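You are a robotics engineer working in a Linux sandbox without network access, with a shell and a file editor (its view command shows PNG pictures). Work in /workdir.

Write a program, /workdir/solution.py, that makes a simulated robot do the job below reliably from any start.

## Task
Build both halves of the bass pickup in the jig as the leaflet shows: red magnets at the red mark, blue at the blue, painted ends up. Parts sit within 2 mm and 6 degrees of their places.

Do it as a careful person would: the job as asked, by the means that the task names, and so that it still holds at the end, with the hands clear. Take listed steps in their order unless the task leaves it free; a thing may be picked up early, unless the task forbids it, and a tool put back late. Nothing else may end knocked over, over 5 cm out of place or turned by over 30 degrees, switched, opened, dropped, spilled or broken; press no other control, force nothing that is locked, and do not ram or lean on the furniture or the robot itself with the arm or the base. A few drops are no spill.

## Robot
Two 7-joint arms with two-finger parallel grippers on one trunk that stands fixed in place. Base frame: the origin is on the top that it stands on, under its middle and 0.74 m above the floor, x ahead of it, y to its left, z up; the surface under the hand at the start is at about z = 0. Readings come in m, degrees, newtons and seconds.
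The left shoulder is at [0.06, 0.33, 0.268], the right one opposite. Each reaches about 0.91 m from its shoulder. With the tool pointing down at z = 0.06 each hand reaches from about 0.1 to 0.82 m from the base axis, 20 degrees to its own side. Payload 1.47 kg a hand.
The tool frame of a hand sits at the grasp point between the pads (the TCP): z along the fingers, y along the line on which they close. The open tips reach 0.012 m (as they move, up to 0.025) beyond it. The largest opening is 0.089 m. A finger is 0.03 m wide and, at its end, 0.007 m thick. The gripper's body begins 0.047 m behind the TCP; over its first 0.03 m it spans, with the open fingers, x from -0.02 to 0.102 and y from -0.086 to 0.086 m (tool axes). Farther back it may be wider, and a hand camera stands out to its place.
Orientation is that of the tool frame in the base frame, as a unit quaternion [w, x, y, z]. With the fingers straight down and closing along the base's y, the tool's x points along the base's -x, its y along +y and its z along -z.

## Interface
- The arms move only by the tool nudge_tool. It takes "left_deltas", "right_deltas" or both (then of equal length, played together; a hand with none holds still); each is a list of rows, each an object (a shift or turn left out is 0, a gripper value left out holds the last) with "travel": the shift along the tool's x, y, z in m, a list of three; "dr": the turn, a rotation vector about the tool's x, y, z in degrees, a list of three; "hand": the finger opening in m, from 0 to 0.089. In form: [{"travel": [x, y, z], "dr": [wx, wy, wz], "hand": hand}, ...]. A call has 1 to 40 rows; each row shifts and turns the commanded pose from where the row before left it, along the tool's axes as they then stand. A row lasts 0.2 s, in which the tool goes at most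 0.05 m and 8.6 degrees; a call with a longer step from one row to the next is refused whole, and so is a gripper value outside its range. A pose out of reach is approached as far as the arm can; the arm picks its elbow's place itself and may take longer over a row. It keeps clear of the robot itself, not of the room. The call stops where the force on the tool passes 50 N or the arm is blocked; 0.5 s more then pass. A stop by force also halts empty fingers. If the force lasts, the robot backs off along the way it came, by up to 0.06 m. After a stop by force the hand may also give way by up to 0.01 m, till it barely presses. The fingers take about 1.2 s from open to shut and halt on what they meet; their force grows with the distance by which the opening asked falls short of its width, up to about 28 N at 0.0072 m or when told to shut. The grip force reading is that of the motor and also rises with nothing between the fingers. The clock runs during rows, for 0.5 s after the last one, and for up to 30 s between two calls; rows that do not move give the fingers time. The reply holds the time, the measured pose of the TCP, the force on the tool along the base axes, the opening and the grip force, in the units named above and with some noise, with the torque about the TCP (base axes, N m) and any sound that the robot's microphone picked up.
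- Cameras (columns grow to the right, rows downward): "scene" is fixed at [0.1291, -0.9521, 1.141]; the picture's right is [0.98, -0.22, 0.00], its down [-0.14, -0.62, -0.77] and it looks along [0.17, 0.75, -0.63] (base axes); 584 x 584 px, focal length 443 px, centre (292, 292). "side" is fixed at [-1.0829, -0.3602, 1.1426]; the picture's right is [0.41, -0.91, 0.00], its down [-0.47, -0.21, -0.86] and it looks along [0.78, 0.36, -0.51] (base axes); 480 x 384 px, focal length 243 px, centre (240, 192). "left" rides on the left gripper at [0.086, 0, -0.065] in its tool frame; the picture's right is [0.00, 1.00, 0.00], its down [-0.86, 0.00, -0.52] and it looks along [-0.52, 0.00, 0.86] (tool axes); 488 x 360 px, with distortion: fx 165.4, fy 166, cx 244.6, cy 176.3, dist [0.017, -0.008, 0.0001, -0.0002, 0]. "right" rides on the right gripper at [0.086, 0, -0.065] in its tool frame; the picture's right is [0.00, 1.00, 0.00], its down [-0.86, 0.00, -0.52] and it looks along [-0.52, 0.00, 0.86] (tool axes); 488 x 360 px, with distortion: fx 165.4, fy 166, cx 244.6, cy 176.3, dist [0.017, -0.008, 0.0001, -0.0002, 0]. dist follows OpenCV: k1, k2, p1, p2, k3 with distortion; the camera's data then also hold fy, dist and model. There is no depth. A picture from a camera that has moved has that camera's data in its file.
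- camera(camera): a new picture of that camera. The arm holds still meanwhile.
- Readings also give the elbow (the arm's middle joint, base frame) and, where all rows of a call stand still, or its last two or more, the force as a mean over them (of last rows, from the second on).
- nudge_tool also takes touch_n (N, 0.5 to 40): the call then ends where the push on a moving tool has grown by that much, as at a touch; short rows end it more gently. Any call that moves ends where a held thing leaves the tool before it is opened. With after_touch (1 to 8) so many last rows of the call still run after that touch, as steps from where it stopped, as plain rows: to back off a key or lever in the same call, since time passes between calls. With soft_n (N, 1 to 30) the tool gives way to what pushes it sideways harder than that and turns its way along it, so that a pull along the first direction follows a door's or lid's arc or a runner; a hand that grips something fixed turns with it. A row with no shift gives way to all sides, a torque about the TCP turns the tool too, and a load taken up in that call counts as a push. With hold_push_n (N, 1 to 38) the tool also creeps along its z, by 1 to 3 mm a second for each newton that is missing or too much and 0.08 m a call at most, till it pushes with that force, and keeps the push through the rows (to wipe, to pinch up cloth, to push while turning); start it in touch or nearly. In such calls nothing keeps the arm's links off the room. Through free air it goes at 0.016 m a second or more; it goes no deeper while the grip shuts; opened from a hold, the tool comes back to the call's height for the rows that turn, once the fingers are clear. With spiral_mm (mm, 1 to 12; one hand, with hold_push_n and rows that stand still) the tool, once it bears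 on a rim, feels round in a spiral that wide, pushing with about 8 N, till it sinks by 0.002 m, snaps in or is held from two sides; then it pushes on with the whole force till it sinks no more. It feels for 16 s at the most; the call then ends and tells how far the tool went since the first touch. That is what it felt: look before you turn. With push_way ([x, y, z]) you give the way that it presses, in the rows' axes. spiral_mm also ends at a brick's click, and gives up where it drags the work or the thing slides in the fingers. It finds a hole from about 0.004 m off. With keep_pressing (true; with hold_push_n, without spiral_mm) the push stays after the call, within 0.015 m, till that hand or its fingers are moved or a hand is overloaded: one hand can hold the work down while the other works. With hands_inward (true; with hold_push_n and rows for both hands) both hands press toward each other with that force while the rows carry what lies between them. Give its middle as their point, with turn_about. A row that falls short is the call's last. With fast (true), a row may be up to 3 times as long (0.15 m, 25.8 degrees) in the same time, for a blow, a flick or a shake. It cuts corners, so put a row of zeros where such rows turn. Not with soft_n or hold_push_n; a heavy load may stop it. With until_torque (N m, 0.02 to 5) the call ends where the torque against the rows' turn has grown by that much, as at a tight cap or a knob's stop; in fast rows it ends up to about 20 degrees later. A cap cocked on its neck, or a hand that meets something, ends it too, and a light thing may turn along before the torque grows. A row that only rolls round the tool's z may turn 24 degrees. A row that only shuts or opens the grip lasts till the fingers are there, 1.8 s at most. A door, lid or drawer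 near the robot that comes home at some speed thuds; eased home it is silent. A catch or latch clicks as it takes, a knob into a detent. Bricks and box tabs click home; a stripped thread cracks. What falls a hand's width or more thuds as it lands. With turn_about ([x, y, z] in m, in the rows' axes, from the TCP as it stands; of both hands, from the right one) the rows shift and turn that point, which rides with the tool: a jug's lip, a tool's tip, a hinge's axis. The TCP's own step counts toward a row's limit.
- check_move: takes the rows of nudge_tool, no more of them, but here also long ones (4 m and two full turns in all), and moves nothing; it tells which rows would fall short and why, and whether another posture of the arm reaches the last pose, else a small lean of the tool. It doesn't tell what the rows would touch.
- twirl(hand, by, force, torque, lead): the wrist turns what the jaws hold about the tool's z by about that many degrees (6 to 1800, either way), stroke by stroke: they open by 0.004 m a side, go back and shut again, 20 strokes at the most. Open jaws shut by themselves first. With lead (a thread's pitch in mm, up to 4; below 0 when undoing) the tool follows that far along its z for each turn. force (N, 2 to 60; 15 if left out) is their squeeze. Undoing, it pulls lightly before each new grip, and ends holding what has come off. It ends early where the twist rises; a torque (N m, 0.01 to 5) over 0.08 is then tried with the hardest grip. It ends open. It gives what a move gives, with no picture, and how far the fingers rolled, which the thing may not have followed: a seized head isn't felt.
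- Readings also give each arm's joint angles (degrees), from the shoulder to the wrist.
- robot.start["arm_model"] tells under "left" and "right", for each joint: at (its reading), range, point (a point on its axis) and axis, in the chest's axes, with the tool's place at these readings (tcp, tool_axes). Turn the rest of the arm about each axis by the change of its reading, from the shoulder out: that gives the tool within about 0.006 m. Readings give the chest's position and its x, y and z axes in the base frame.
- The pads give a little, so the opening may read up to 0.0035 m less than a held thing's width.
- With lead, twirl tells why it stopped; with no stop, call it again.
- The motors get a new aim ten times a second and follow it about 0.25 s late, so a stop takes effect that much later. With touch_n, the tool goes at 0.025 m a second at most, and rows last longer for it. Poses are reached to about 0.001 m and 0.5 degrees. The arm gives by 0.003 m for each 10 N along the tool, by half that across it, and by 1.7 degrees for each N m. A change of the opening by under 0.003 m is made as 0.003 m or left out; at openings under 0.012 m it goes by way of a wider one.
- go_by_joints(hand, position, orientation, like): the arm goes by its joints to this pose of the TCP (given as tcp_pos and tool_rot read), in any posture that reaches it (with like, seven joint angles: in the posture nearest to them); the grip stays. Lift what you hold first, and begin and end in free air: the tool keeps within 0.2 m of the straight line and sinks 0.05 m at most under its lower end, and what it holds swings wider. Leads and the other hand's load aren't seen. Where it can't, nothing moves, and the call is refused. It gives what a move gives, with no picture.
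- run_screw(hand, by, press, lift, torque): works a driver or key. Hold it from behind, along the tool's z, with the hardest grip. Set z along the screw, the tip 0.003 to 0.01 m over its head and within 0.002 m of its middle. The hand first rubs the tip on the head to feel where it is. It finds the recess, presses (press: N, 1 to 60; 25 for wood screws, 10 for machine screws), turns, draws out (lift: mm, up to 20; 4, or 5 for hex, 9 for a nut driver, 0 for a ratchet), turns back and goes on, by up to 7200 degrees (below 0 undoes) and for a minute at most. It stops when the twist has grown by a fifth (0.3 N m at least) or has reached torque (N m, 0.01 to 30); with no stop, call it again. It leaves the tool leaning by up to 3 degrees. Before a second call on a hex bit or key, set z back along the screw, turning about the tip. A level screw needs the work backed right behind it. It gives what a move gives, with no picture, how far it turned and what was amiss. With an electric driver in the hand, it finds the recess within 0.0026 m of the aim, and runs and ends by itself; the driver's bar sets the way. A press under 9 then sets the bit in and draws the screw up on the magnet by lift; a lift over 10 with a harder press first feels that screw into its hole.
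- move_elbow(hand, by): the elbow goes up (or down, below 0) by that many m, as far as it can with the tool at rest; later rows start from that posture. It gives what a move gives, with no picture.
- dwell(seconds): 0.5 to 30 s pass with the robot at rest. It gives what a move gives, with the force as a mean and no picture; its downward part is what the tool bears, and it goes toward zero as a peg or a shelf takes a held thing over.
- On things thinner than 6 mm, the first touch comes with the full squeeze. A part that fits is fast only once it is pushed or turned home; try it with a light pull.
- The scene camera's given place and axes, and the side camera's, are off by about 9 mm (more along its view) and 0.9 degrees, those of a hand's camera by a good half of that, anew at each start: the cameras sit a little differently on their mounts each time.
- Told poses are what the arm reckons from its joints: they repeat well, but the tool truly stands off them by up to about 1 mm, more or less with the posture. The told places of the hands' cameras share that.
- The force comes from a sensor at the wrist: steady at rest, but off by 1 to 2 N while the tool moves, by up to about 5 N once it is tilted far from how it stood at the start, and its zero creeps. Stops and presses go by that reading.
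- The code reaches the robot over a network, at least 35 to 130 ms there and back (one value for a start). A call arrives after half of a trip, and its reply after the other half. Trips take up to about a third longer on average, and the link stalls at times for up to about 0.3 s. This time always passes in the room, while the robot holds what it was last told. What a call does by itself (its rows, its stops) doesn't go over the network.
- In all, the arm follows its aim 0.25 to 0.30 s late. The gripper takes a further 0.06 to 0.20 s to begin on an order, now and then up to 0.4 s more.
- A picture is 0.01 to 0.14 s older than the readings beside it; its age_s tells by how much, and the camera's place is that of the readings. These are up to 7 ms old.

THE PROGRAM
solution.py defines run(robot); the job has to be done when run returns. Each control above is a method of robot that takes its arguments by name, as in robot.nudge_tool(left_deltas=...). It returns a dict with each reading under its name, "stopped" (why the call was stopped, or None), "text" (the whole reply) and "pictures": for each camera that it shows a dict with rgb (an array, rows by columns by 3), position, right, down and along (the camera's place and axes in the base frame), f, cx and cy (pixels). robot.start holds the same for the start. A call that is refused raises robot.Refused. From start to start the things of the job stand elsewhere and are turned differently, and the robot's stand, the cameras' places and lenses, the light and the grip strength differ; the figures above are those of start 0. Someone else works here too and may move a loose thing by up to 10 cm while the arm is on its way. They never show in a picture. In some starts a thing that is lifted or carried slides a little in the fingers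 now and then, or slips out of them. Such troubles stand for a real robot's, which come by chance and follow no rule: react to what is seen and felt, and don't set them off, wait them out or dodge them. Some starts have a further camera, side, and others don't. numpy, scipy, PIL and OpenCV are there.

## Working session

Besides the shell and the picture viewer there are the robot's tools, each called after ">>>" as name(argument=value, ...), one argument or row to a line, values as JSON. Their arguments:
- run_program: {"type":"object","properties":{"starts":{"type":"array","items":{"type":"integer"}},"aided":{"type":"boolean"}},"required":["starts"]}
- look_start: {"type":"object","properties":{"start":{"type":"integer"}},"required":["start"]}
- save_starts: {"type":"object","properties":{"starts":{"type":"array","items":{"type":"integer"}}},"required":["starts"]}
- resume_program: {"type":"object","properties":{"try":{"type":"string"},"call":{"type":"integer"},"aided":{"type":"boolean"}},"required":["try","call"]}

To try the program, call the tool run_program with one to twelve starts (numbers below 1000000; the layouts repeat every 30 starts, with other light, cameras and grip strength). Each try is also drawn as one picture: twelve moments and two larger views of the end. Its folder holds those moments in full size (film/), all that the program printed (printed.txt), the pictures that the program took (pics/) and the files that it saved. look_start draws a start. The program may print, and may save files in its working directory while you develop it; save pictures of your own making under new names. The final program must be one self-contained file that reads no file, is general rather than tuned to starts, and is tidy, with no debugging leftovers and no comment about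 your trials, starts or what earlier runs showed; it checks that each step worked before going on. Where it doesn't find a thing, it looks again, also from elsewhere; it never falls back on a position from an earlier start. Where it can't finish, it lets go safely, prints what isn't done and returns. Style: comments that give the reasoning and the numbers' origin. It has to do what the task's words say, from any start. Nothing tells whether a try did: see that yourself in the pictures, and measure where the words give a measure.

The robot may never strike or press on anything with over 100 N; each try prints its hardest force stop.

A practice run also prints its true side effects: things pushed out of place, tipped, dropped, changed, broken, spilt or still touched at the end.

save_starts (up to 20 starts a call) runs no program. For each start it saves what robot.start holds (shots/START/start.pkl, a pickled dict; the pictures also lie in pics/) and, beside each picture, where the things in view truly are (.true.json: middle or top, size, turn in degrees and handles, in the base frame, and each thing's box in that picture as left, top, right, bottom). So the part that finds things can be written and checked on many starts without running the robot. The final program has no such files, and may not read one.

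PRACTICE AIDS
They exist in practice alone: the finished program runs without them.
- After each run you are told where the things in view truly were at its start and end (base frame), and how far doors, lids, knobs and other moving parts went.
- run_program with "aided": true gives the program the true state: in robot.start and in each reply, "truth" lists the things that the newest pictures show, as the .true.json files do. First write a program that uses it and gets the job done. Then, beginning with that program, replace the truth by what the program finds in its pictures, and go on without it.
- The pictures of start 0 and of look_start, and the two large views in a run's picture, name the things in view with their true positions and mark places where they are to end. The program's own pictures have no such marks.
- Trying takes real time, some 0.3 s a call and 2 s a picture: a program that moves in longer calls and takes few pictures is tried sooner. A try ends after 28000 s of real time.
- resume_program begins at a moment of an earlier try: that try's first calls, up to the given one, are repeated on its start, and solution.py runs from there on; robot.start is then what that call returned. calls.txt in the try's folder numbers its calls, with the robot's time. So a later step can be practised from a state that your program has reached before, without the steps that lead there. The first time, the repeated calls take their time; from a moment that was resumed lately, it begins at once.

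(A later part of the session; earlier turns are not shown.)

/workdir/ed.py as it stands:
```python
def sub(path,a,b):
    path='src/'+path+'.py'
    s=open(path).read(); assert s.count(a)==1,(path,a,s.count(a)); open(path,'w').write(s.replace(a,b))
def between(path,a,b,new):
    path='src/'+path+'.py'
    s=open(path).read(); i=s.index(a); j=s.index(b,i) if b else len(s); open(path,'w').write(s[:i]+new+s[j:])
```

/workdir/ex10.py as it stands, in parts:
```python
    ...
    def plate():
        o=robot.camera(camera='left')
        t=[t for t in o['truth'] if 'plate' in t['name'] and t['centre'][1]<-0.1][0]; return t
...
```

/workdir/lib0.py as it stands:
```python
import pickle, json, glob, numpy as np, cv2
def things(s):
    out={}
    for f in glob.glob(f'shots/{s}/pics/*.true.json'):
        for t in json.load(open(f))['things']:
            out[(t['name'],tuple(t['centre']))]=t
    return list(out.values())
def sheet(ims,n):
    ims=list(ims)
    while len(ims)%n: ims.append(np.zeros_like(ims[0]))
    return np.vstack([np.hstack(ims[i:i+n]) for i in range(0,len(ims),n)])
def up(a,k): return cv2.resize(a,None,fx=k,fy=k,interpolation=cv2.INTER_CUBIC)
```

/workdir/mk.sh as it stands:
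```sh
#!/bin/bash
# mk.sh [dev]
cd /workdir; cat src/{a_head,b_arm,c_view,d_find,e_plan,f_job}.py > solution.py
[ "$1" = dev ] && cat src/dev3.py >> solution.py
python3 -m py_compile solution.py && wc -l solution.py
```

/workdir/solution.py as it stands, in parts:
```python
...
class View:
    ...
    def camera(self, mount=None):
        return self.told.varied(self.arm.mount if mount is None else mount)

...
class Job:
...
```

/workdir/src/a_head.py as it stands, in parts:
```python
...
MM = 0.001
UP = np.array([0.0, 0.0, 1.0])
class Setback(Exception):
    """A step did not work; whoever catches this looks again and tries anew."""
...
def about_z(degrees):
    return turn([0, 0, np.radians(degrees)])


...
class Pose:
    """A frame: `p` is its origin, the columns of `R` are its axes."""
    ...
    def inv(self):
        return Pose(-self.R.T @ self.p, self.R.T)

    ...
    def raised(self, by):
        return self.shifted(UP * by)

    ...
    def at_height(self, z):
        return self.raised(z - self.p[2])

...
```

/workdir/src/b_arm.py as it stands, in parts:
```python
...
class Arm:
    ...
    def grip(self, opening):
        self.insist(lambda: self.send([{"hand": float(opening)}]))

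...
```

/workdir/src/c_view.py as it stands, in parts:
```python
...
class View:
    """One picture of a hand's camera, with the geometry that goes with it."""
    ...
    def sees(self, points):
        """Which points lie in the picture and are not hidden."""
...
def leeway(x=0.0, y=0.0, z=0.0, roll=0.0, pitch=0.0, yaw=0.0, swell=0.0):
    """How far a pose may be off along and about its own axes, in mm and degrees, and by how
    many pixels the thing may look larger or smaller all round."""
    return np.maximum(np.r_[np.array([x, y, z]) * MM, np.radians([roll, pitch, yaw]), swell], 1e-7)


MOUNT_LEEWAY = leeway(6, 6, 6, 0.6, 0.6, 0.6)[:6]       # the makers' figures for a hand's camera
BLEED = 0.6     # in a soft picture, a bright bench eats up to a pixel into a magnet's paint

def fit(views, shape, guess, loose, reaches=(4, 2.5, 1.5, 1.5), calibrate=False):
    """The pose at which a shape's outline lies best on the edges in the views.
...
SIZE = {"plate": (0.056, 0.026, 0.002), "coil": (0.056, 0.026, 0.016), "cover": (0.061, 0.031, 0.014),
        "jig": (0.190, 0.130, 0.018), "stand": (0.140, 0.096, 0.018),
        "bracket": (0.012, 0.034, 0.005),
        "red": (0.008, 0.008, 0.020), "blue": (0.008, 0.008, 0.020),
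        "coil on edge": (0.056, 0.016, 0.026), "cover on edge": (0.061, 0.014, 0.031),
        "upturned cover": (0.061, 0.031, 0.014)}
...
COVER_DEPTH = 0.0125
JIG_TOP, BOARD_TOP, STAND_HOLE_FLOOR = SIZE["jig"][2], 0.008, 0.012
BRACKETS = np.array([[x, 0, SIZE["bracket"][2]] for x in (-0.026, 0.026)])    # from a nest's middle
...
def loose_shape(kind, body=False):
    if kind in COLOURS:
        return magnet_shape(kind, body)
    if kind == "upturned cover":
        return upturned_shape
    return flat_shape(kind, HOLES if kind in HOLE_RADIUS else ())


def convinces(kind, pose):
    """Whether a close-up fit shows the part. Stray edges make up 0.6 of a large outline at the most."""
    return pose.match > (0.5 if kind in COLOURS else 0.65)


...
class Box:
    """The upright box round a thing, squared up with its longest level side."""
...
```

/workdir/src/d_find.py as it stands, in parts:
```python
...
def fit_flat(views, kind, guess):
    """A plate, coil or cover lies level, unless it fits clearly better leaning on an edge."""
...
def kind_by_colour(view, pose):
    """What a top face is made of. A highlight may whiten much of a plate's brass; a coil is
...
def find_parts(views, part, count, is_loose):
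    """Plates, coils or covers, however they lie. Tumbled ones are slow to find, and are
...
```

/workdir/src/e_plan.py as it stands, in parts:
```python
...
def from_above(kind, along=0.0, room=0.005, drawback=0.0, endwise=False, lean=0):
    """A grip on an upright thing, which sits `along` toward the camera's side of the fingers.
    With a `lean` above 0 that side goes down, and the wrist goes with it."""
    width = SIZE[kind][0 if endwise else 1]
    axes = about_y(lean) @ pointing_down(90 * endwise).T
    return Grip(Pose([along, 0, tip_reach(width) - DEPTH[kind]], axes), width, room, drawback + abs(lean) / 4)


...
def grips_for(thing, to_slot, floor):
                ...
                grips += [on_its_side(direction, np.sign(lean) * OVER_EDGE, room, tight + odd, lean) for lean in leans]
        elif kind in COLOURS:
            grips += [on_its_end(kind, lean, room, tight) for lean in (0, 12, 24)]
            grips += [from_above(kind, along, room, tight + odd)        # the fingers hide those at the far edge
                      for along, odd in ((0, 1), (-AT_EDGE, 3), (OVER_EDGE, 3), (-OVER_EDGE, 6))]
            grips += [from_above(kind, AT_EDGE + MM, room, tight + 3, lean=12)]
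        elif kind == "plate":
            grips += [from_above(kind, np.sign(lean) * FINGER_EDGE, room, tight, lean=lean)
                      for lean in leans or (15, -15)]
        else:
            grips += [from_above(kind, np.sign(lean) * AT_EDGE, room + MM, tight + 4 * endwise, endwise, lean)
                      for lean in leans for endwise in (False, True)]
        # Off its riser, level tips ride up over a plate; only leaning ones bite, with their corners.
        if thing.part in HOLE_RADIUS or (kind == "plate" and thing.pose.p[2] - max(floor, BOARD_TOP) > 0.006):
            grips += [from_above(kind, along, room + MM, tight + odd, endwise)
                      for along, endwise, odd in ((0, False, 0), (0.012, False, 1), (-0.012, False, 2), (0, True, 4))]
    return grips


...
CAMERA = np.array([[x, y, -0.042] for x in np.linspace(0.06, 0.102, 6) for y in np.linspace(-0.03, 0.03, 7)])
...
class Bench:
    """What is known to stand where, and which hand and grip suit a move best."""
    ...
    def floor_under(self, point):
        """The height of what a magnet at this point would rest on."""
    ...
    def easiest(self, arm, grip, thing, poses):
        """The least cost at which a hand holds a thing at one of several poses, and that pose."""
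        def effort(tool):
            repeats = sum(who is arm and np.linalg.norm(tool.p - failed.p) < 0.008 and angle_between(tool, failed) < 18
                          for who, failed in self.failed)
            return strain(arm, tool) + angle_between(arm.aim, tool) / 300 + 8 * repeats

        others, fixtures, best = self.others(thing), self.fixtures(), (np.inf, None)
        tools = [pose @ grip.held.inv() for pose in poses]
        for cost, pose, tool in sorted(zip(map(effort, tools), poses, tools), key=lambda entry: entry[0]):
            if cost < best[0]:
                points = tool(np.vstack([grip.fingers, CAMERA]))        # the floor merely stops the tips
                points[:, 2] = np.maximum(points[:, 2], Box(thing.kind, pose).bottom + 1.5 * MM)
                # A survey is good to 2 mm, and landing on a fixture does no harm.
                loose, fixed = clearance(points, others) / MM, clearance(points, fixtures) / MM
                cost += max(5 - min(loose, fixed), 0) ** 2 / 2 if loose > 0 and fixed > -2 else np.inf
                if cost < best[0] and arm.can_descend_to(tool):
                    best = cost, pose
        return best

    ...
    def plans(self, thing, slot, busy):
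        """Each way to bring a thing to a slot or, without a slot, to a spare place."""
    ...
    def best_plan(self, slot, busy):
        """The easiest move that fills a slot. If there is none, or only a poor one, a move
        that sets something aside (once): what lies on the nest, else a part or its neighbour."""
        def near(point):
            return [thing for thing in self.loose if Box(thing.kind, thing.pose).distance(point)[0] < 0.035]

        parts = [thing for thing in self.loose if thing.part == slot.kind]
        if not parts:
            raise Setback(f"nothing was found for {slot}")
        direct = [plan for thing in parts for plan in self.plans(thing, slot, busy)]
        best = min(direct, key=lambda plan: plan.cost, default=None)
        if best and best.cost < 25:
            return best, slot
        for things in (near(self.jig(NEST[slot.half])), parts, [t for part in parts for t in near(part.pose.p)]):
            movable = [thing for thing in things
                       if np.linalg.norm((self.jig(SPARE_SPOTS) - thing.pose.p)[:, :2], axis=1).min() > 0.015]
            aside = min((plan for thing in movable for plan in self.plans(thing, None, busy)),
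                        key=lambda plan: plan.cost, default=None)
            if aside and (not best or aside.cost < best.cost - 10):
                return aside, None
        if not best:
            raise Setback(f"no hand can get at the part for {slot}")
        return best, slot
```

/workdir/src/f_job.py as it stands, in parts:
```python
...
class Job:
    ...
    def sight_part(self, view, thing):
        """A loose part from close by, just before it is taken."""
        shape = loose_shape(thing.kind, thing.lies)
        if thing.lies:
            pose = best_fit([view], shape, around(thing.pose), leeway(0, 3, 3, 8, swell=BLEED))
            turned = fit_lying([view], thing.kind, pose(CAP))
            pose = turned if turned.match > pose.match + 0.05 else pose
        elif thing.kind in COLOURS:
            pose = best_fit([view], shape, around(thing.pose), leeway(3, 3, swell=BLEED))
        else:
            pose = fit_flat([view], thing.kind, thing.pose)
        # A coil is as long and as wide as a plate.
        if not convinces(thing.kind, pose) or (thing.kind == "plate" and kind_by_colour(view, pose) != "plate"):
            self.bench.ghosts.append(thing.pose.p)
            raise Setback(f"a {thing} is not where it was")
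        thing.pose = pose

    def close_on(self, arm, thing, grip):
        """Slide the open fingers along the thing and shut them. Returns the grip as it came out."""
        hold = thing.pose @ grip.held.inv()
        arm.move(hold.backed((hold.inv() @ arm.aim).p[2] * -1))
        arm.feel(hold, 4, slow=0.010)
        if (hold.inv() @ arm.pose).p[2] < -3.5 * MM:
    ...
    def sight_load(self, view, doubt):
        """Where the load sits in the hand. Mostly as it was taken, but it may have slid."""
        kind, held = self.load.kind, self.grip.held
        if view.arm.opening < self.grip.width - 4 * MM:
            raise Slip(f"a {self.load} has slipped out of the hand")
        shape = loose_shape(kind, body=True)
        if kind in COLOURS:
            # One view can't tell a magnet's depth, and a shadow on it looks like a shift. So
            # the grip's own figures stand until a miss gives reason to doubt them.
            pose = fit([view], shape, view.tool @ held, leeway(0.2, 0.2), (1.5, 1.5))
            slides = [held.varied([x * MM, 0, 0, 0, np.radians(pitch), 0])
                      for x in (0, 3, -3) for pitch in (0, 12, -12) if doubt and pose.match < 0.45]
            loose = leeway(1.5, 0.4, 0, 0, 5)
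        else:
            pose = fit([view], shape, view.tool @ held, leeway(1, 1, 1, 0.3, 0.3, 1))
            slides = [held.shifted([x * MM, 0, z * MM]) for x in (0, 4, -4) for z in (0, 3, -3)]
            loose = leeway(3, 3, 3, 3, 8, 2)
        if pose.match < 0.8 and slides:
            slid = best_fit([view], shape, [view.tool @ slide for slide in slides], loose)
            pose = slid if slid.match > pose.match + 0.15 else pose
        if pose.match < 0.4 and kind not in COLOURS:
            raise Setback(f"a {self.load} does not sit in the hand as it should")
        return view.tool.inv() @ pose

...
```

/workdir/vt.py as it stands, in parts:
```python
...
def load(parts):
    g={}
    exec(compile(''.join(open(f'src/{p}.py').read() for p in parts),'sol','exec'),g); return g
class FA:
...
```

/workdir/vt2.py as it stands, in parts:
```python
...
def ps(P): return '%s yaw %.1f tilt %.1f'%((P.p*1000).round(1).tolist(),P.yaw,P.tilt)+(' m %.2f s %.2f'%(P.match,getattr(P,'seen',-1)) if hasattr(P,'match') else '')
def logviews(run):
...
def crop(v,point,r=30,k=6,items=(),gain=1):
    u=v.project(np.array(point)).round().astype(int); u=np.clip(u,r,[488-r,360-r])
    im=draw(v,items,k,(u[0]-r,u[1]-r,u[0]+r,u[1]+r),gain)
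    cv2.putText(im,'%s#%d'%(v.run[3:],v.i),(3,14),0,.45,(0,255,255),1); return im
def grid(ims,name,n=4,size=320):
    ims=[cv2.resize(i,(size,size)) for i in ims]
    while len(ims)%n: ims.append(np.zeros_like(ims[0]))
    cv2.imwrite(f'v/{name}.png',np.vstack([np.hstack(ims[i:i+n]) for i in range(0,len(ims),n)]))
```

View /workdir/v/g.png

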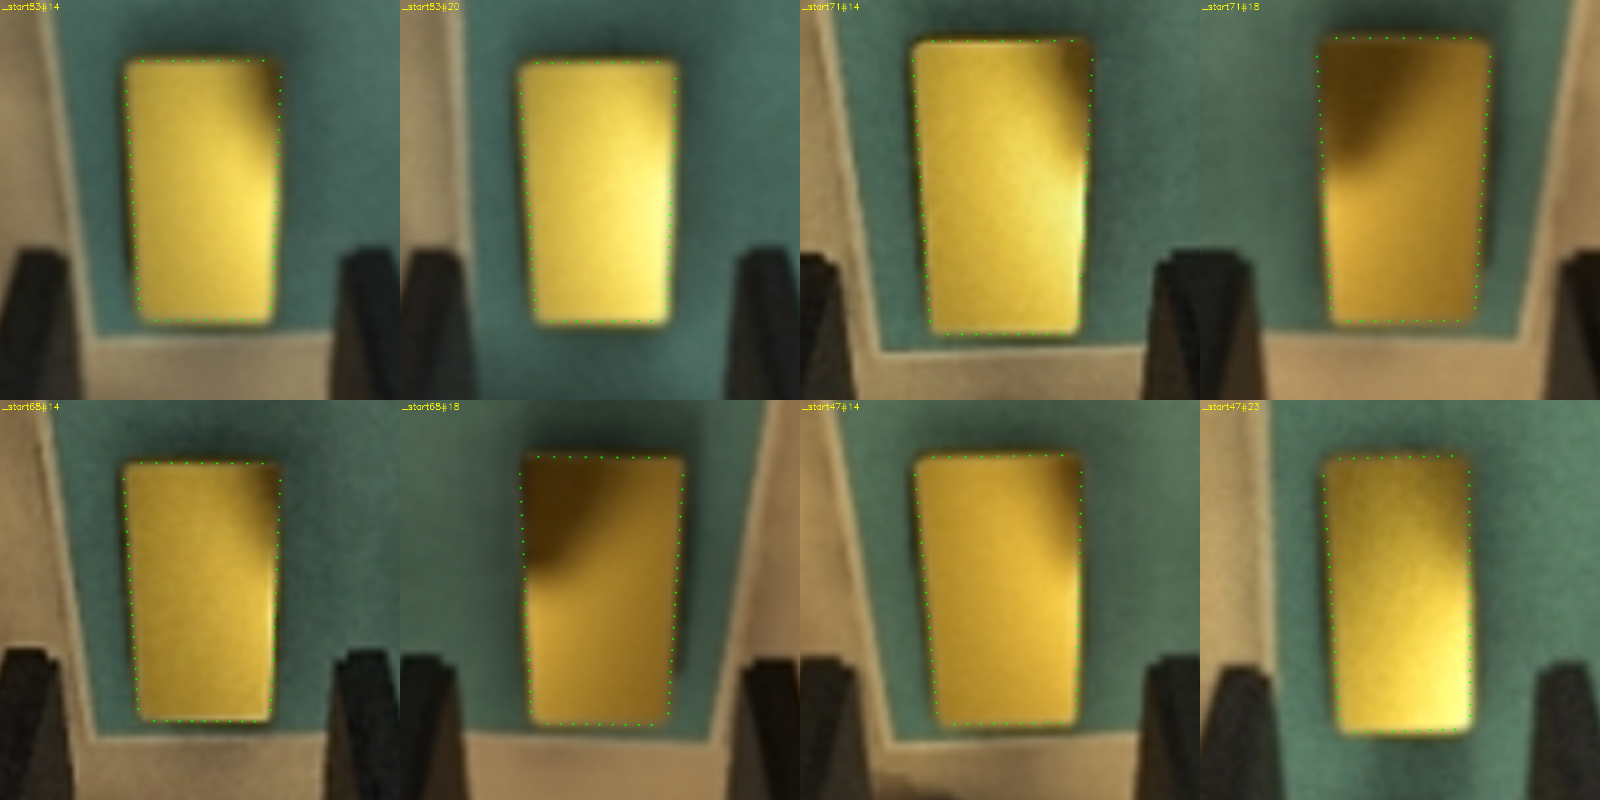

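```bash
cd /workdir && cat > t29.py <<'E'
from vt2 import *
import glob,os
runs=[os.path.basename(r) for r in sorted(glob.glob('runs/03[237]_*')+glob.glob('runs/040_*')) if os.path.exists(r+'/log.pkl')]
R1=[];R2=[]
sh=loose_shape('plate')
for run in runs:
    V=logviews(run)
    for i,v in enumerate(V):
        if not v.truth: continue
        ax=v.tool(np.array([0,0,.06]))
        T=[t for t in v.truth if 'plate' in t['name'] and np.linalg.norm(np.array(t['centre'][:2])-ax[:2])<.035 and t['tilt']%180<2]
        if not T: continue
        t=T[0]; P=Pose(np.array(t['centre'])+UP*.001,about_z(t['yaw'])); P0=P.raised(-.001)
        def loc(f): 
            d=f.p-P.p; return [d@v.tool.R[:,0]*1e3,d[2]*1e3]
        if v.tag=='take':
            fs=[fit([v],sh,P0,leeway(3,3,2,0,0,4)),fit([v],sh,P0,leeway(3,3,2,0,0,4,swell=.6)),fit([v],sh,P0,leeway(3,3,1,0,0,4,swell=.6)),fit([v],sh,P,leeway(3,3,0,0,0,4,swell=.6))]
            if fs[0].match>.8: R1.append(sum((loc(f) for f in fs),[])); 
        if v.tag=='seat' and i+1<len(V) and V[i+1].tag=='seat' and sum(v.st['filled'])<=2:
            fs=[fit([v,V[i+1]],sh,P0,leeway(3,3,2,0,0,4)),fit([v,V[i+1]],sh,P0,leeway(3,3,2,0,0,4,swell=.6))]
            if fs[0].match>.8: R2.append(sum((loc(f) for f in fs),[]))
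for R in (R1,R2):
    R=np.array(R); print(len(R)); print('mean',R.mean(0).round(2)); print('sd  ',R.std(0).round(2)); print('max ',R.max(0).round(2)); print('min ',R.min(0).round(2))
E
python3 t29.py
```

```text
38
mean [ 0.97  0.72  0.51  0.02  0.02 -0.57  0.28  0.  ]
sd   [1.   0.64 0.69 0.7  0.7  0.24 0.47 0.  ]
max  [ 4.83  2.35  2.93  1.43  3.46 -0.21  1.23  0.  ]
min  [-0.19 -0.23 -0.19 -2.44 -0.75 -1.38 -0.55 -0.  ]
25
mean [ 0.03  0.1  -0.06 -0.46]
sd   [0.5  0.49 0.66 0.87]
max  [0.96 1.3  2.37 1.36]
min  [-1.07 -1.01 -1.05 -2.18]
```

```bash
cd /workdir && cat > vt3.py <<'E'
from vt2 import *
import json,glob,os
_ref=logviews('040_start83')
def picviews(run,mounts,lo=1,hi=9999):
    out=[]; arms={}
    for side in('left','right'):
        r=[v for v in _ref if v.arm.side==side][-1]; a=FA(side); a.mount=mounts[side]; a.eye=r.arm.eye; a.C=r.tool.inv()@r.told; arms[side]=a
    for p in sorted(glob.glob(f'runs/{run}/pics/*.json'),key=lambda p:int(os.path.basename(p).split('_')[0])):
        n,side=os.path.basename(p)[:-5].split('_'); n=int(n)
        if not lo<=n<=hi or side not in arms: continue
        d=json.load(open(p)); d['rgb']=cv2.imread(p[:-4]+'png')[...,::-1]; a=arms[side]
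        u,_,vt=np.linalg.svd(np.transpose([d[k] for k in('right','down','along')]))
        a.pose=Pose(d['position'],u@vt)@a.C.inv(); a.opening=.089 if a.pose.p[2]>.083 else .038
        v=View(d,a); v.i=n; v.run=run; v.survey=abs(a.pose.p[2]-.16)<.004; out.append(v)
    return out
def sweeps(V):
    S=[];cur=[]
    for v in V:
        if v.survey:
            cur.append(v)
            if len(cur)==8: S.append(cur); cur=[]
    return S
M83={s:[v for v in _ref if v.arm.side==s][-1].arm.mount for s in('left','right')}
E
cat > t30.py <<'E'
from vt3 import *
V=picviews('039_start83',M83)
print([(v.i,round(v.tool.p[2],3)) for v in V if not v.survey][:40])
for S in sweeps(V)[1:7]:
    print('sweep',S[0].i)
    for t in find_parts(S,'plate',1,lambda t:True): print('   ',ps(t.pose))
E
python3 t30.py
```

```text
[(47, np.float64(0.08)), (54, np.float64(0.07)), (61, np.float64(0.1)), (78, np.float64(0.08)), (85, np.float64(0.069)), (92, np.float64(0.1)), (99, np.float64(0.072)), (112, np.float64(0.054)), (116, np.float64(0.054)), (123, np.float64(0.053)), (134, np.float64(0.09)), (137, np.float64(0.09)), (144, np.float64(0.072)), (193, np.float64(0.085)), (196, np.float64(0.085)), (213, np.float64(0.08)), (259, np.float64(0.085)), (262, np.float64(0.085)), (269, np.float64(0.08)), (312, np.float64(0.085)), (315, np.float64(0.085)), (322, np.float64(0.08)), (364, np.float64(0.085)), (367, np.float64(0.085)), (410, np.float64(0.085)), (413, np.float64(0.085)), (456, np.float64(0.085)), (459, np.float64(0.085)), (501, np.float64(0.085)), (504, np.float64(0.085)), (547, np.float64(0.085)), (550, np.float64(0.085)), (592, np.float64(0.085)), (595, np.float64(0.085)), (637, np.float64(0.085)), (640, np.float64(0.085)), (656, np.float64(0.072)), (698, np.float64(0.085)), (701, np.float64(0.085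)), (707, np.float64(0.081))]
sweep 155
    [227.6, 79.2, 14.6] yaw 89.9 tilt 20.9 m 0.97 s 1.00
    [189.6, -146.9, 20.1] yaw 153.9 tilt 0.0 m 0.91 s 0.85
    [196.8, -127.2, 4.4] yaw 163.4 tilt 0.0 m 0.51 s 0.89
sweep 222
    [228.7, 79.8, 14.7] yaw 90.2 tilt 21.1 m 0.95 s 1.00
sweep 276
    [228.3, 79.4, 14.2] yaw 90.2 tilt 20.5 m 0.99 s 1.00
    [188.9, -146.1, 19.5] yaw 154.5 tilt 0.0 m 0.95 s 0.62
sweep 328
    [228.1, 79.3, 14.2] yaw 89.7 tilt 20.5 m 0.97 s 1.00
    [189.3, -147.0, 19.7] yaw 154.3 tilt 0.0 m 0.93 s 0.85
sweep 374
    [228.7, 79.6, 15.0] yaw 89.9 tilt 23.4 m 1.00 s 1.00
    [205.4, -140.1, 19.5] yaw 112.6 tilt 0.0 m 0.53 s 0.43
sweep 420
    [228.3, 79.4, 14.5] yaw 90.0 tilt 19.9 m 1.00 s 1.00
    [188.9, -146.0, 19.0] yaw 154.1 tilt 0.0 m 0.98 s 0.62
```

>>> save_starts(
  starts=[83],
)

```text
shots/83: start.pkl, pics/000_scene.true.json, pics/000_right.true.json, pics/000_left.true.json, pics/000_side.true.json
```

```bash
cd /workdir && cat > t31.py <<'E'
from vt3 import *
V=picviews('039_start83',M83); ims=[]
P=Pose([.2283,.0795,.0145],about_z(90)); S=sweeps(V)[3]
t=find_parts(S,'plate',1,lambda t:True)[0]; print(ps(t.pose),t.pose.R[:,2])
for v in V:
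    if v.i in(213,269,322,656,707):
        f=fit_flat([v],'plate',t.pose); print(v.i,'tool',ps(v.tool),v.tool.R[:,2].round(2),'fit',ps(f),kind_by_colour(v,f))
        ims.append(crop(v,P.p,45,8,[(f,loose_shape('plate'))]))
for v in S[:3]+sweeps(V)[4][-3:]:
    if v.sees(P.p[None])[0]: ims.append(crop(v,P.p,35,8,[(t.pose,loose_shape('plate'))]))
grid(ims[:8],'g',4,400)
st=pickle.load(open('shots/83/start.pkl','rb'))
class RR: start=st
arms=[Arm(RR,'left'),Arm(RR,'right')]; B=Bench(arms); B.jig=Pose([.2154,-.1833,.018],about_z(-25.7)); B.slots[0].filled=True
B.loose=[t]+find_parts(S,'coil',2,lambda t:True)+find_parts(S,'cover',2,lambda t:True)
for z in(.0142,.015):
  t.pose.p[2]=z
  for slot in(B.slots[1],None):
    for p in sorted(B.plans(t,slot,arms[0]),key=lambda p:p.cost)[:5]: print(z,slot,p.arm.side,'%.1f'%p.cost,p.grip.width,ps(p.grip.held),'tool',ps(p.pose@p.grip.held.inv()))
E
python3 t31.py
```

```text
[228.3, 79.4, 14.2] yaw 90.2 tilt 20.5 m 0.99 s 1.00 [0.35  0.019 0.937]
213 tool [252.2, 80.0, 80.3] yaw 89.6 tilt 20.6 [-0.35 -0.02 -0.94] fit [227.8, 79.0, 16.0] yaw 90.1 tilt 24.8 m 1.00 s 1.00 plate
269 tool [254.5, 81.5, 79.9] yaw -89.6 tilt 21.3 [-0.36 -0.02 -0.93] fit [228.9, 79.3, 15.7] yaw 89.7 tilt 24.6 m 1.00 s 1.00 cover
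322 tool [253.1, 80.6, 80.1] yaw -89.8 tilt 21.6 [-0.37 -0.02 -0.93] fit [228.2, 78.6, 16.8] yaw 89.6 tilt 23.1 m 1.00 s 1.00 cover
656 tool [261.2, -49.8, 72.0] yaw 50.2 tilt 0.3 [ 0.01 -0.   -1.  ] fit [229.2, 77.9, 16.0] yaw 90.0 tilt 24.6 m 1.00 s 1.00 plate
707 tool [256.1, 81.4, 80.8] yaw 90.0 tilt 22.8 [-0.39 -0.01 -0.92] fit [227.0, 79.8, 15.6] yaw 89.3 tilt 24.4 m 1.00 s 1.00 plate
0.0142 a plate at the blue mark left 0.4 0.026 [0.0, 0.0, 21.1] yaw 180.0 tilt 0.0 tool [235.6, 79.8, 34.0] yaw 90.2 tilt 20.5
0.0142 a plate at the blue mark left 2.4 0.026 [0.0, 0.0, 21.1] yaw 180.0 tilt 0.0 tool [235.6, 79.8, 34.0] yaw 90.2 tilt 20.5
0.0142 a plate at the blue mark right 2.8 0.026 [0.0, 0.0, 21.1] yaw 180.0 tilt 0.0 tool [235.6, 79.8, 34.0] yaw 90.2 tilt 20.5
0.0142 a plate at the blue mark left 4.2 0.026 [15.0, 0.0, 21.1] yaw 180.0 tilt 15.0 tool [236.7, 88.9, 36.8] yaw -95.1 tilt 24.5
0.0142 a plate at the blue mark left 4.2 0.026 [-15.0, 0.0, 21.1] yaw 180.0 tilt 15.0 tool [236.7, 88.9, 36.8] yaw 84.9 tilt 24.5
0.0142 None left 0.4 0.026 [0.0, 0.0, 21.1] yaw 180.0 tilt 0.0 tool [235.6, 79.8, 34.0] yaw 90.2 tilt 20.5
0.0142 None right 1.4 0.026 [0.0, 0.0, 21.1] yaw 180.0 tilt 0.0 tool [235.6, 79.8, 34.0] yaw 90.2 tilt 20.5
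0.0142 None left 1.4 0.026 [12.0, 0.0, 21.1] yaw 180.0 tilt 0.0 tool [235.7, 67.8, 34.2] yaw 90.2 tilt 20.5
0.0142 None right 2.4 0.026 [12.0, 0.0, 21.1] yaw 180.0 tilt 0.0 tool [235.7, 67.8, 34.2] yaw 90.2 tilt 20.5
0.0142 None left 2.4 0.026 [-12.0, 0.0, 21.1] yaw 180.0 tilt 0.0 tool [235.6, 91.8, 33.7] yaw 90.2 tilt 20.5
0.015 a plate at the blue mark left 0.4 0.026 [0.0, 0.0, 21.1] yaw 180.0 tilt 0.0 tool [235.6, 79.8, 34.8] yaw 90.2 tilt 20.5
0.015 a plate at the blue mark left 2.4 0.026 [0.0, 0.0, 21.1] yaw 180.0 tilt 0.0 tool [235.6, 79.8, 34.8] yaw 90.2 tilt 20.5
0.015 a plate at the blue mark right 2.8 0.026 [0.0, 0.0, 21.1] yaw 180.0 tilt 0.0 tool [235.6, 79.8, 34.8] yaw 90.2 tilt 20.5
0.015 a plate at the blue mark left 4.2 0.026 [15.0, 0.0, 21.1] yaw 180.0 tilt 15.0 tool [236.7, 88.9, 37.6] yaw -95.1 tilt 24.5
0.015 a plate at the blue mark left 4.2 0.026 [-15.0, 0.0, 21.1] yaw 180.0 tilt 15.0 tool [236.7, 88.9, 37.6] yaw 84.9 tilt 24.5
0.015 None left 0.4 0.026 [0.0, 0.0, 21.1] yaw 180.0 tilt 0.0 tool [235.6, 79.8, 34.8] yaw 90.2 tilt 20.5
0.015 None right 1.4 0.026 [0.0, 0.0, 21.1] yaw 180.0 tilt 0.0 tool [235.6, 79.8, 34.8] yaw 90.2 tilt 20.5
0.015 None left 1.4 0.026 [12.0, 0.0, 21.1] yaw 180.0 tilt 0.0 tool [235.7, 67.8, 35.0] yaw 90.2 tilt 20.5
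0.015 None right 2.4 0.026 [12.0, 0.0, 21.1] yaw 180.0 tilt 0.0 tool [235.7, 67.8, 35.0] yaw 90.2 tilt 20.5
0.015 None left 2.4 0.026 [-12.0, 0.0, 21.1] yaw 180.0 tilt 0.0 tool [235.6, 91.8, 34.5] yaw 90.2 tilt 20.5
```

View /workdir/v/g.png

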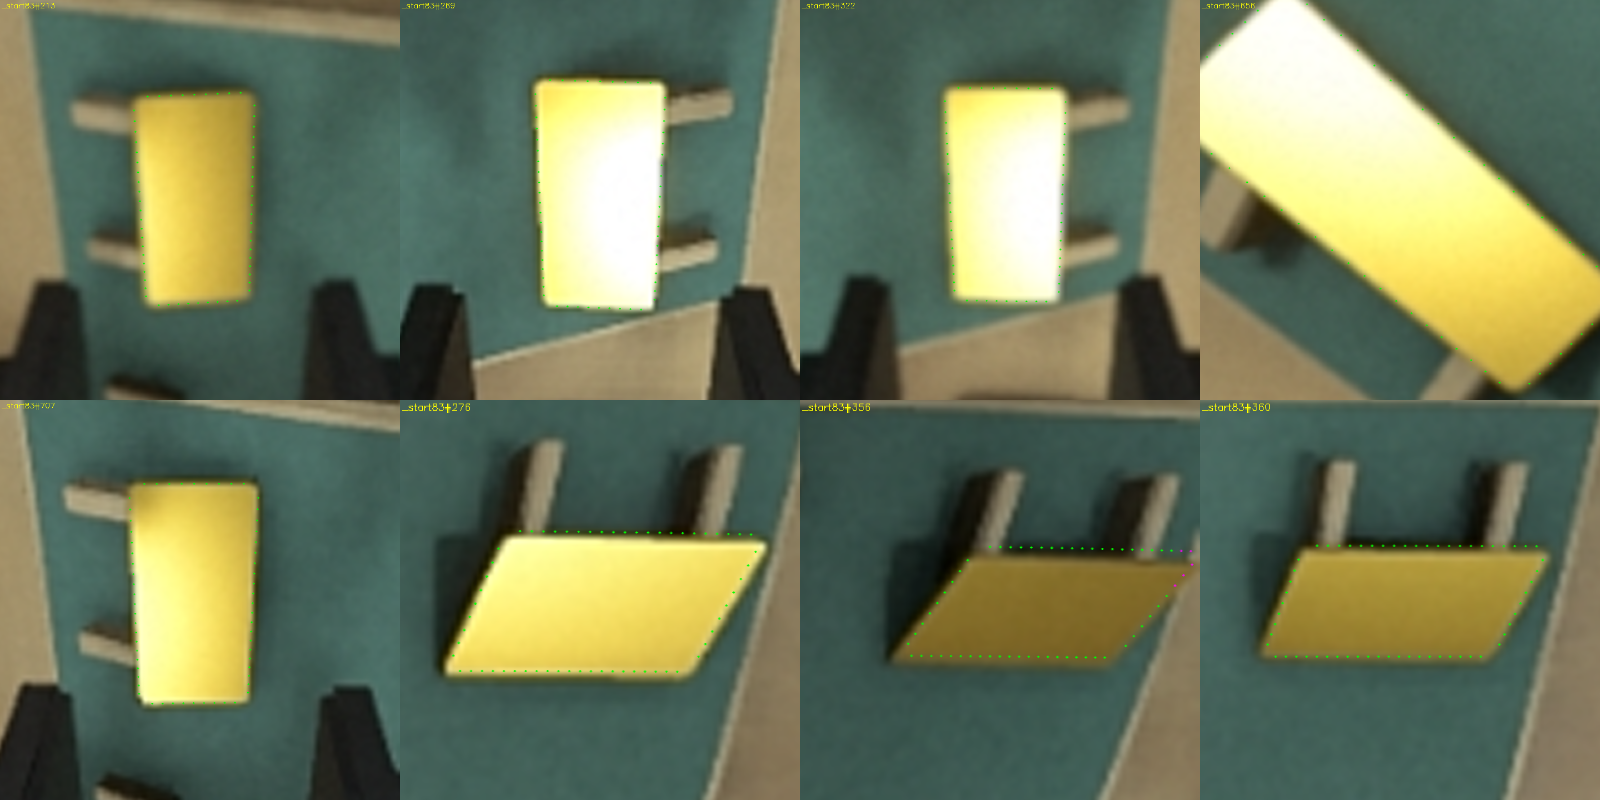

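```bash
cd /workdir && grep -h -A1 REFUSED runs/03[1-7]*/dbg.txt | cut -c1-330 | head -20; python3 - <<'E'
from ed import *
sub('c_view','''JIG_TOP, BOARD_TOP, STAND_HOLE_FLOOR = SIZE["jig"][2], 0.008, 0.012''','''JIG_TOP, BOARD_TOP, RISER_TOP, STAND_HOLE_FLOOR = SIZE["jig"][2], 0.008, 0.016, 0.012''')
sub('c_view','''BLEED = 0.6     # in a soft picture, a bright bench eats up to a pixel into a magnet's paint''','''BLEED = 0.6     # in a soft picture, what is bright spreads by up to a pixel into what is dark''')
sub('f_job','''        else:
            pose = fit_flat([view], thing.kind, thing.pose)
        # A coil is as long and as wide as a plate.
        if not convinces(thing.kind, pose) or (thing.kind == "plate" and kind_by_colour(view, pose) != "plate"):
''','''        else:
            pose = fit_flat([view], thing.kind, thing.pose)
        if thing.kind == "plate" and pose.tilt < 1:
            # Bright brass looks larger, and so up to 2.5 mm nearer. Tips that aim that much too
            # high ride over a plate, so its height is taken from what it rests on.
            floor = self.bench.floor_under(pose.p)
            for top in np.add([floor] if floor else [0, BOARD_TOP, RISER_TOP], SIZE["plate"][2]):
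                if abs(pose.p[2] - top) < 3.5 * MM:
                    pose = fit([view], shape, pose.at_height(top), leeway(3, 3, 0.5, 0, 0, 4, BLEED))
        # A coil is as long and as wide as a plate.
        if not convinces(thing.kind, pose) or (thing.kind == "plate" and kind_by_colour(view, pose) == "coil"):
''')
sub('f_job','''leeway(1, 1, 1, 0.3, 0.3, 1))
''','''leeway(1, 1, 1, 0.3, 0.3, 1, BLEED * (kind == "plate")))
''')
sub('e_plan','''                      for lean in leans or (15, -15)]
''','''                      for lean in leans or (15, -15)]
            if abs(thing.pose.R[2, 1]) > 0.1:       # propped up along one side: upright fingers take its ends
                grips += [from_above(kind, 0, room + MM, tight, True, sign * thing.pose.tilt) for sign in (1, -1)]
''')
sub('e_plan','''                points = tool(np.vstack([grip.fingers, CAMERA]))        # the floor merely stops the tips
                points[:, 2] = np.maximum(points[:, 2], Box(thing.kind, pose).bottom + 1.5 * MM)
''','''                points, floor = tool(np.vstack([grip.fingers, CAMERA])), Box(thing.kind, pose).bottom
                # The floor merely stops the tips; but if it does so early, they get no hold.
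                cost += 5 * max((floor - points[:, 2].min()) / MM - 2, 0) ** 2
                points[:, 2] = np.maximum(points[:, 2], floor + 1.5 * MM)
''')
sub('e_plan','''        if not best:
            raise Setback(f"no hand can get at the part for {slot}")''','''        if not best:
            self.ghosts = [thing.pose.p for thing in parts]     # finds that were doubted get another chance
            raise Setback(f"no hand can get at the part for {slot}")''')
E
python3 t31.py | tail -22; (cd /workdir; python3 t5.py > v/t5_new.txt; mkdir -p /tmp/old && cp -r t5.py vt.py lib0.py /tmp/old/ && ln -sfn /workdir/shots /tmp/old/shots && rm -rf /tmp/old/src && cp -r src_bak_v1 /tmp/old/src && cd /tmp/old && python3 t5.py > /workdir/v/t5_old.txt); diff <(sed 's/ t .*//' v/t5_old.txt) <(sed 's/ t .*//' v/t5_new.txt)
```

```text
    REFUSED go_by_joints it found no way there; nothing moved
    OOR the right arm finds no way to [0.131 0.314 0.109] [256.3, 325.6, 110.0] yaw 105.0 tilt 90.0 [70.0, 46.0, -1.0, 72.0, 32.0, 72.0, -40.0]
--
    REFUSED go_by_joints it found no way there; nothing moved
    OOR the right arm finds no way to [0.122 0.247 0.109] [240.8, 275.3, 110.0] yaw 105.0 tilt 90.0 [70.0, 34.0, -0.0, 92.0, 32.0, 66.0, -52.0]
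--
    REFUSED go_by_joints it found no way there; nothing moved
    OOR the right arm finds no way to [0.257 0.325 0.11 ] [256.9, 325.2, 58.0] yaw 105.0 tilt 72.0 [72.0, 51.0, 2.0, 61.0, -2.0, 68.0, 1.0]
--
    REFUSED go_by_joints it found no way there; nothing moved
    OOR the right arm finds no way to [0.241 0.275 0.11 ] [241.1, 275.1, 58.0] yaw 105.0 tilt 72.0 [73.0, 38.0, 0.0, 82.0, 0.0, 60.0, -14.0]
--
    REFUSED go_by_joints it found no way there; nothing moved
    OOR the right arm finds no way to [ 0.33  -0.213  0.198] [-270.0, -700.0, 300.0] yaw -70.0 tilt 0.0 [16.0, -24.0, -0.0, 169.0, 105.0, 63.0, -147.0]
--
    REFUSED go_by_joints it found no way there; nothing moved
    OOR the right arm finds no way to [0.28 0.   0.11] [280.0, 0.0, 100.0] yaw 90.0 tilt 50.0 [67.0, -32.0, 6.0, 167.0, 4.0, 45.0, 78.0]
656 tool [261.2, -49.8, 72.0] yaw 50.2 tilt 0.3 [ 0.01 -0.   -1.  ] fit [229.2, 77.9, 16.0] yaw 90.0 tilt 24.6 m 1.00 s 1.00 plate
707 tool [256.1, 81.4, 80.8] yaw 90.0 tilt 22.8 [-0.39 -0.01 -0.92] fit [227.0, 79.8, 15.6] yaw 89.3 tilt 24.4 m 1.00 s 1.00 plate
0.0142 a plate at the blue mark left 19.7 0.026 [15.0, 0.0, 21.1] yaw 180.0 tilt 15.0 tool [236.8, 70.8, 37.1] yaw 95.6 tilt 25.9
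0.0142 a plate at the blue mark left 19.8 0.026 [-15.0, 0.0, 21.1] yaw 180.0 tilt 15.0 tool [236.8, 70.8, 37.1] yaw -84.4 tilt 25.9
0.0142 a plate at the blue mark right 20.8 0.026 [-15.0, 0.0, 21.1] yaw 180.0 tilt 15.0 tool [236.8, 70.8, 37.1] yaw -84.4 tilt 25.9
0.0142 a plate at the blue mark right 21.2 0.026 [15.0, 0.0, 21.1] yaw 180.0 tilt 15.0 tool [236.8, 70.8, 37.1] yaw 95.6 tilt 25.9
0.0142 a plate at the blue mark left 31.1 0.026 [0.0, 0.0, 21.1] yaw 180.0 tilt 0.0 tool [235.6, 79.8, 34.0] yaw 90.2 tilt 20.5
0.0142 None left 4.3 0.056 [0.0, 0.0, 17.7] yaw -90.0 tilt 0.0 tool [234.5, 79.7, 30.8] yaw 179.8 tilt 20.5
0.0142 None right 5.3 0.056 [0.0, 0.0, 17.7] yaw -90.0 tilt 0.0 tool [234.5, 79.7, 30.8] yaw 179.8 tilt 20.5
0.0142 None left 6.3 0.056 [0.0, 0.0, 17.7] yaw -90.0 tilt 0.0 tool [234.5, 79.7, 30.8] yaw 179.8 tilt 20.5
0.0142 None right 7.3 0.056 [0.0, 0.0, 17.7] yaw -90.0 tilt 0.0 tool [234.5, 79.7, 30.8] yaw 179.8 tilt 20.5
0.0142 None left 19.7 0.026 [15.0, 0.0, 21.1] yaw 180.0 tilt 15.0 tool [236.8, 70.8, 37.1] yaw 95.6 tilt 25.9
0.015 a plate at the blue mark left 19.7 0.026 [15.0, 0.0, 21.1] yaw 180.0 tilt 15.0 tool [236.8, 70.8, 37.9] yaw 95.6 tilt 25.9
0.015 a plate at the blue mark left 19.8 0.026 [-15.0, 0.0, 21.1] yaw 180.0 tilt 15.0 tool [236.8, 70.8, 37.9] yaw -84.4 tilt 25.9
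0.015 a plate at the blue mark right 20.8 0.026 [-15.0, 0.0, 21.1] yaw 180.0 tilt 15.0 tool [236.8, 70.8, 37.9] yaw -84.4 tilt 25.9
0.015 a plate at the blue mark right 21.2 0.026 [15.0, 0.0, 21.1] yaw 180.0 tilt 15.0 tool [236.8, 70.8, 37.9] yaw 95.6 tilt 25.9
0.015 a plate at the blue mark left 31.1 0.026 [0.0, 0.0, 21.1] yaw 180.0 tilt 0.0 tool [235.6, 79.8, 34.8] yaw 90.2 tilt 20.5
0.015 None left 4.3 0.056 [0.0, 0.0, 17.7] yaw -90.0 tilt 0.0 tool [234.5, 79.7, 31.6] yaw 179.8 tilt 20.5
0.015 None right 5.3 0.056 [0.0, 0.0, 17.7] yaw -90.0 tilt 0.0 tool [234.5, 79.7, 31.6] yaw 179.8 tilt 20.5
0.015 None left 6.3 0.056 [0.0, 0.0, 17.7] yaw -90.0 tilt 0.0 tool [234.5, 79.7, 31.6] yaw 179.8 tilt 20.5
0.015 None right 7.3 0.056 [0.0, 0.0, 17.7] yaw -90.0 tilt 0.0 tool [234.5, 79.7, 31.6] yaw 179.8 tilt 20.5
0.015 None left 19.7 0.026 [15.0, 0.0, 21.1] yaw 180.0 tilt 15.0 tool [236.8, 70.8, 37.9] yaw 95.6 tilt 25.9
```

```bash
cd /workdir && python3 - <<'E'
from ed import *
sub('e_plan','''            if abs(thing.pose.R[2, 1]) > 0.1:       # propped up along one side: upright fingers take its ends
                grips += [from_above(kind, 0, room + MM, tight, True, sign * thing.pose.tilt) for sign in (1, -1)]
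''','''            if abs(thing.pose.R[2, 1]) > 0.1:       # propped up on one side, it is taken by its ends' raised halves
                grips += [from_above(kind, along, room + MM, tight, True) for along in (0.012, -0.012)]
''')
sub('e_plan','cost += 5 * max((floor - points[:, 2].min()) / MM - 2, 0) ** 2','cost += 10 * max((floor - points[:, 2].min()) / MM - 1.5, 0) ** 2')
E
python3 t31.py | tail -20 | head -10; python3 t5.py > v/t5_new.txt; diff <(sed 's/ t .*//' v/t5_old.txt) <(sed 's/ t .*//' v/t5_new.txt); wc -l v/t5_new.txt
./mk.sh dev; cat >> solution.py <<'E'

PATIENCE=5
_adv=Job.advance
def _a(s,slot):
    if slot.kind not in ('plate',): raise RuntimeError('plates done')
    _adv(s,slot)
Job.advance=_a
_run2=run
def run(robot):
    st=pickle.load(open('/workdir/shots/83/start.pkl','rb'))
    new=dict(robot.start); 
    for k in('arm_model','chest position','chest axes'): new[k]=st[k]
    new['pictures']={s:robot.camera(camera=s)['pictures'][s] for s in('left','right')}
    class R:
        start=new
        def __getattr__(s,n): return getattr(robot,n)
    _j=Job.__init__
    def ji(s,r):
        _j(s,r); s.bench.slots[0].filled=s.bench.slots[0].tried=True
        for a in s.arms: a.eye=np.array([.086,0,-.065])
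    Job.__init__=ji
    _run2(R())
E
```

```text
0.0142 a plate at the blue mark left 52.2 0.026 [15.0, 0.0, 21.1] yaw 180.0 tilt 15.0 tool [236.8, 70.8, 37.1] yaw 95.6 tilt 25.9
0.0142 a plate at the blue mark left 52.3 0.026 [-15.0, 0.0, 21.1] yaw 180.0 tilt 15.0 tool [236.8, 70.8, 37.1] yaw -84.4 tilt 25.9
0.0142 a plate at the blue mark right 53.3 0.026 [-15.0, 0.0, 21.1] yaw 180.0 tilt 15.0 tool [236.8, 70.8, 37.1] yaw -84.4 tilt 25.9
0.0142 a plate at the blue mark right 53.7 0.026 [15.0, 0.0, 21.1] yaw 180.0 tilt 15.0 tool [236.8, 70.8, 37.1] yaw 95.6 tilt 25.9
0.0142 a plate at the blue mark left 86.2 0.026 [0.0, 0.0, 21.1] yaw 180.0 tilt 0.0 tool [235.6, 79.8, 34.0] yaw 90.2 tilt 20.5
0.0142 None left 0.3 0.056 [-12.0, 0.0, 17.7] yaw -90.0 tilt 0.0 tool [223.2, 79.8, 35.0] yaw 179.8 tilt 20.5
0.0142 None right 1.3 0.056 [-12.0, 0.0, 17.7] yaw -90.0 tilt 0.0 tool [223.2, 79.8, 35.0] yaw 179.8 tilt 20.5
0.0142 None left 1.5 0.056 [12.0, 0.0, 17.7] yaw -90.0 tilt 0.0 tool [223.2, 79.8, 35.0] yaw -0.2 tilt 20.5
0.0142 None left 2.3 0.056 [-12.0, 0.0, 17.7] yaw -90.0 tilt 0.0 tool [223.2, 79.8, 35.0] yaw 179.8 tilt 20.5
0.0142 None right 2.5 0.056 [12.0, 0.0, 17.7] yaw -90.0 tilt 0.0 tool [223.2, 79.8, 35.0] yaw -0.2 tilt 20.5
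31 v/t5_new.txt
1890 solution.py
```

>>> resume_program(
  try="039_start83",
  call=131,
  aided=true,
)

```text
start 83: the program ran to its end; ended at 318 s after 138 calls; force stops 0; side effects: none; picture: runs/044_start83/film.png
truly, at the start (base frame, m): pickup jig middle [0.215, -0.183, 0.012], turned -25.0 degrees; brass base plate middle [0.209, 0.08, 0.017], turned -87.0 degrees; wound coil middle [0.223, 0.18, 0.008], turned -24.0 degrees; pickup cover middle [0.306, 0.175, 0.007], turned 162.0 degrees; north pole magnet middle [0.234, -0.352, 0.022], turned -90.0 degrees; north pole magnet middle [0.234, -0.384, 0.022], turned -90.0 degrees; north pole magnet middle [0.286, -0.416, 0.022], turned -90.0 degrees; north pole magnet middle [0.313, -0.437, 0.01], turned 33.0 degrees; brass base plate middle [0.209, -0.01, 0.017], turned -92.0 degrees; wound coil middle [0.268, -0.039, 0.016], turned -131.0 degrees; pickup cover middle [0.337, -0.01, 0.015], turned -96.0 degrees; south pole magnet middle [0.314, -0.396, 0.01], turned -54.0 degrees; south pole magnet middle [0.266, -0.322, 0.01], turned -39.0 degrees; south pole magnet middle [0.251, -0.496, 0.004], turned -172.0 degrees; south pole magnet middle [0.234, -0.448, 0.022], turned -90.0 degrees; pickup leaflet middle [0.505, -0.185, 0.133], turned -88.0 degrees
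truly, at the end (base frame, m): pickup jig middle [0.215, -0.183, 0.012], turned -25.0 degrees; brass base plate middle [0.242, -0.22, 0.019], turned -25.0 degrees; wound coil middle [0.223, 0.18, 0.008], turned -24.0 degrees; pickup cover middle [0.306, 0.175, 0.007], turned 162.0 degrees; north pole magnet middle [0.234, -0.352, 0.022], turned -90.0 degrees; north pole magnet middle [0.234, -0.384, 0.022], turned -90.0 degrees; north pole magnet middle [0.286, -0.416, 0.022], turned -90.0 degrees; north pole magnet middle [0.313, -0.437, 0.01], turned 33.0 degrees; brass base plate middle [0.189, -0.146, 0.019], turned -25.0 degrees; wound coil middle [0.268, -0.039, 0.016], turned -131.0 degrees; pickup cover middle [0.337, -0.01, 0.015], turned -96.0 degrees; south pole magnet middle [0.314, -0.396, 0.01], turned -54.0 degrees; south pole magnet middle [0.266, -0.322, 0.01], turned -39.0 degrees; south pole magnet middle [0.251, -0.496, 0.004], turned -172.0 degrees; south pole magnet middle [0.234, -0.448, 0.022], turned -90.0 degrees; pickup leaflet middle [0.505, -0.185, 0.133], turned -88.0 degrees
Traceback (most recent call last):
  File "solution.py", line 1888, in run
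    try: _run(robot)
         ~~~~^^^^^^^
  File "solution.py", line 1803, in run
    job.build()
    ~~~~~~~~~^^
  File "solution.py", line 1775, in build
    self.advance(self.bench.missing()[0])
    ~~~~~~~~~~~~^^^^^^^^^^^^^^^^^^^^^^^^^
  File "solution.py", line 1895, in _a
    if slot.kind not in ('plate',): raise RuntimeError('plates done')
                                    ^^^^^^^^^^^^^^^^^^^^^^^^^^^^^^^^^
RuntimeError: plates done
```

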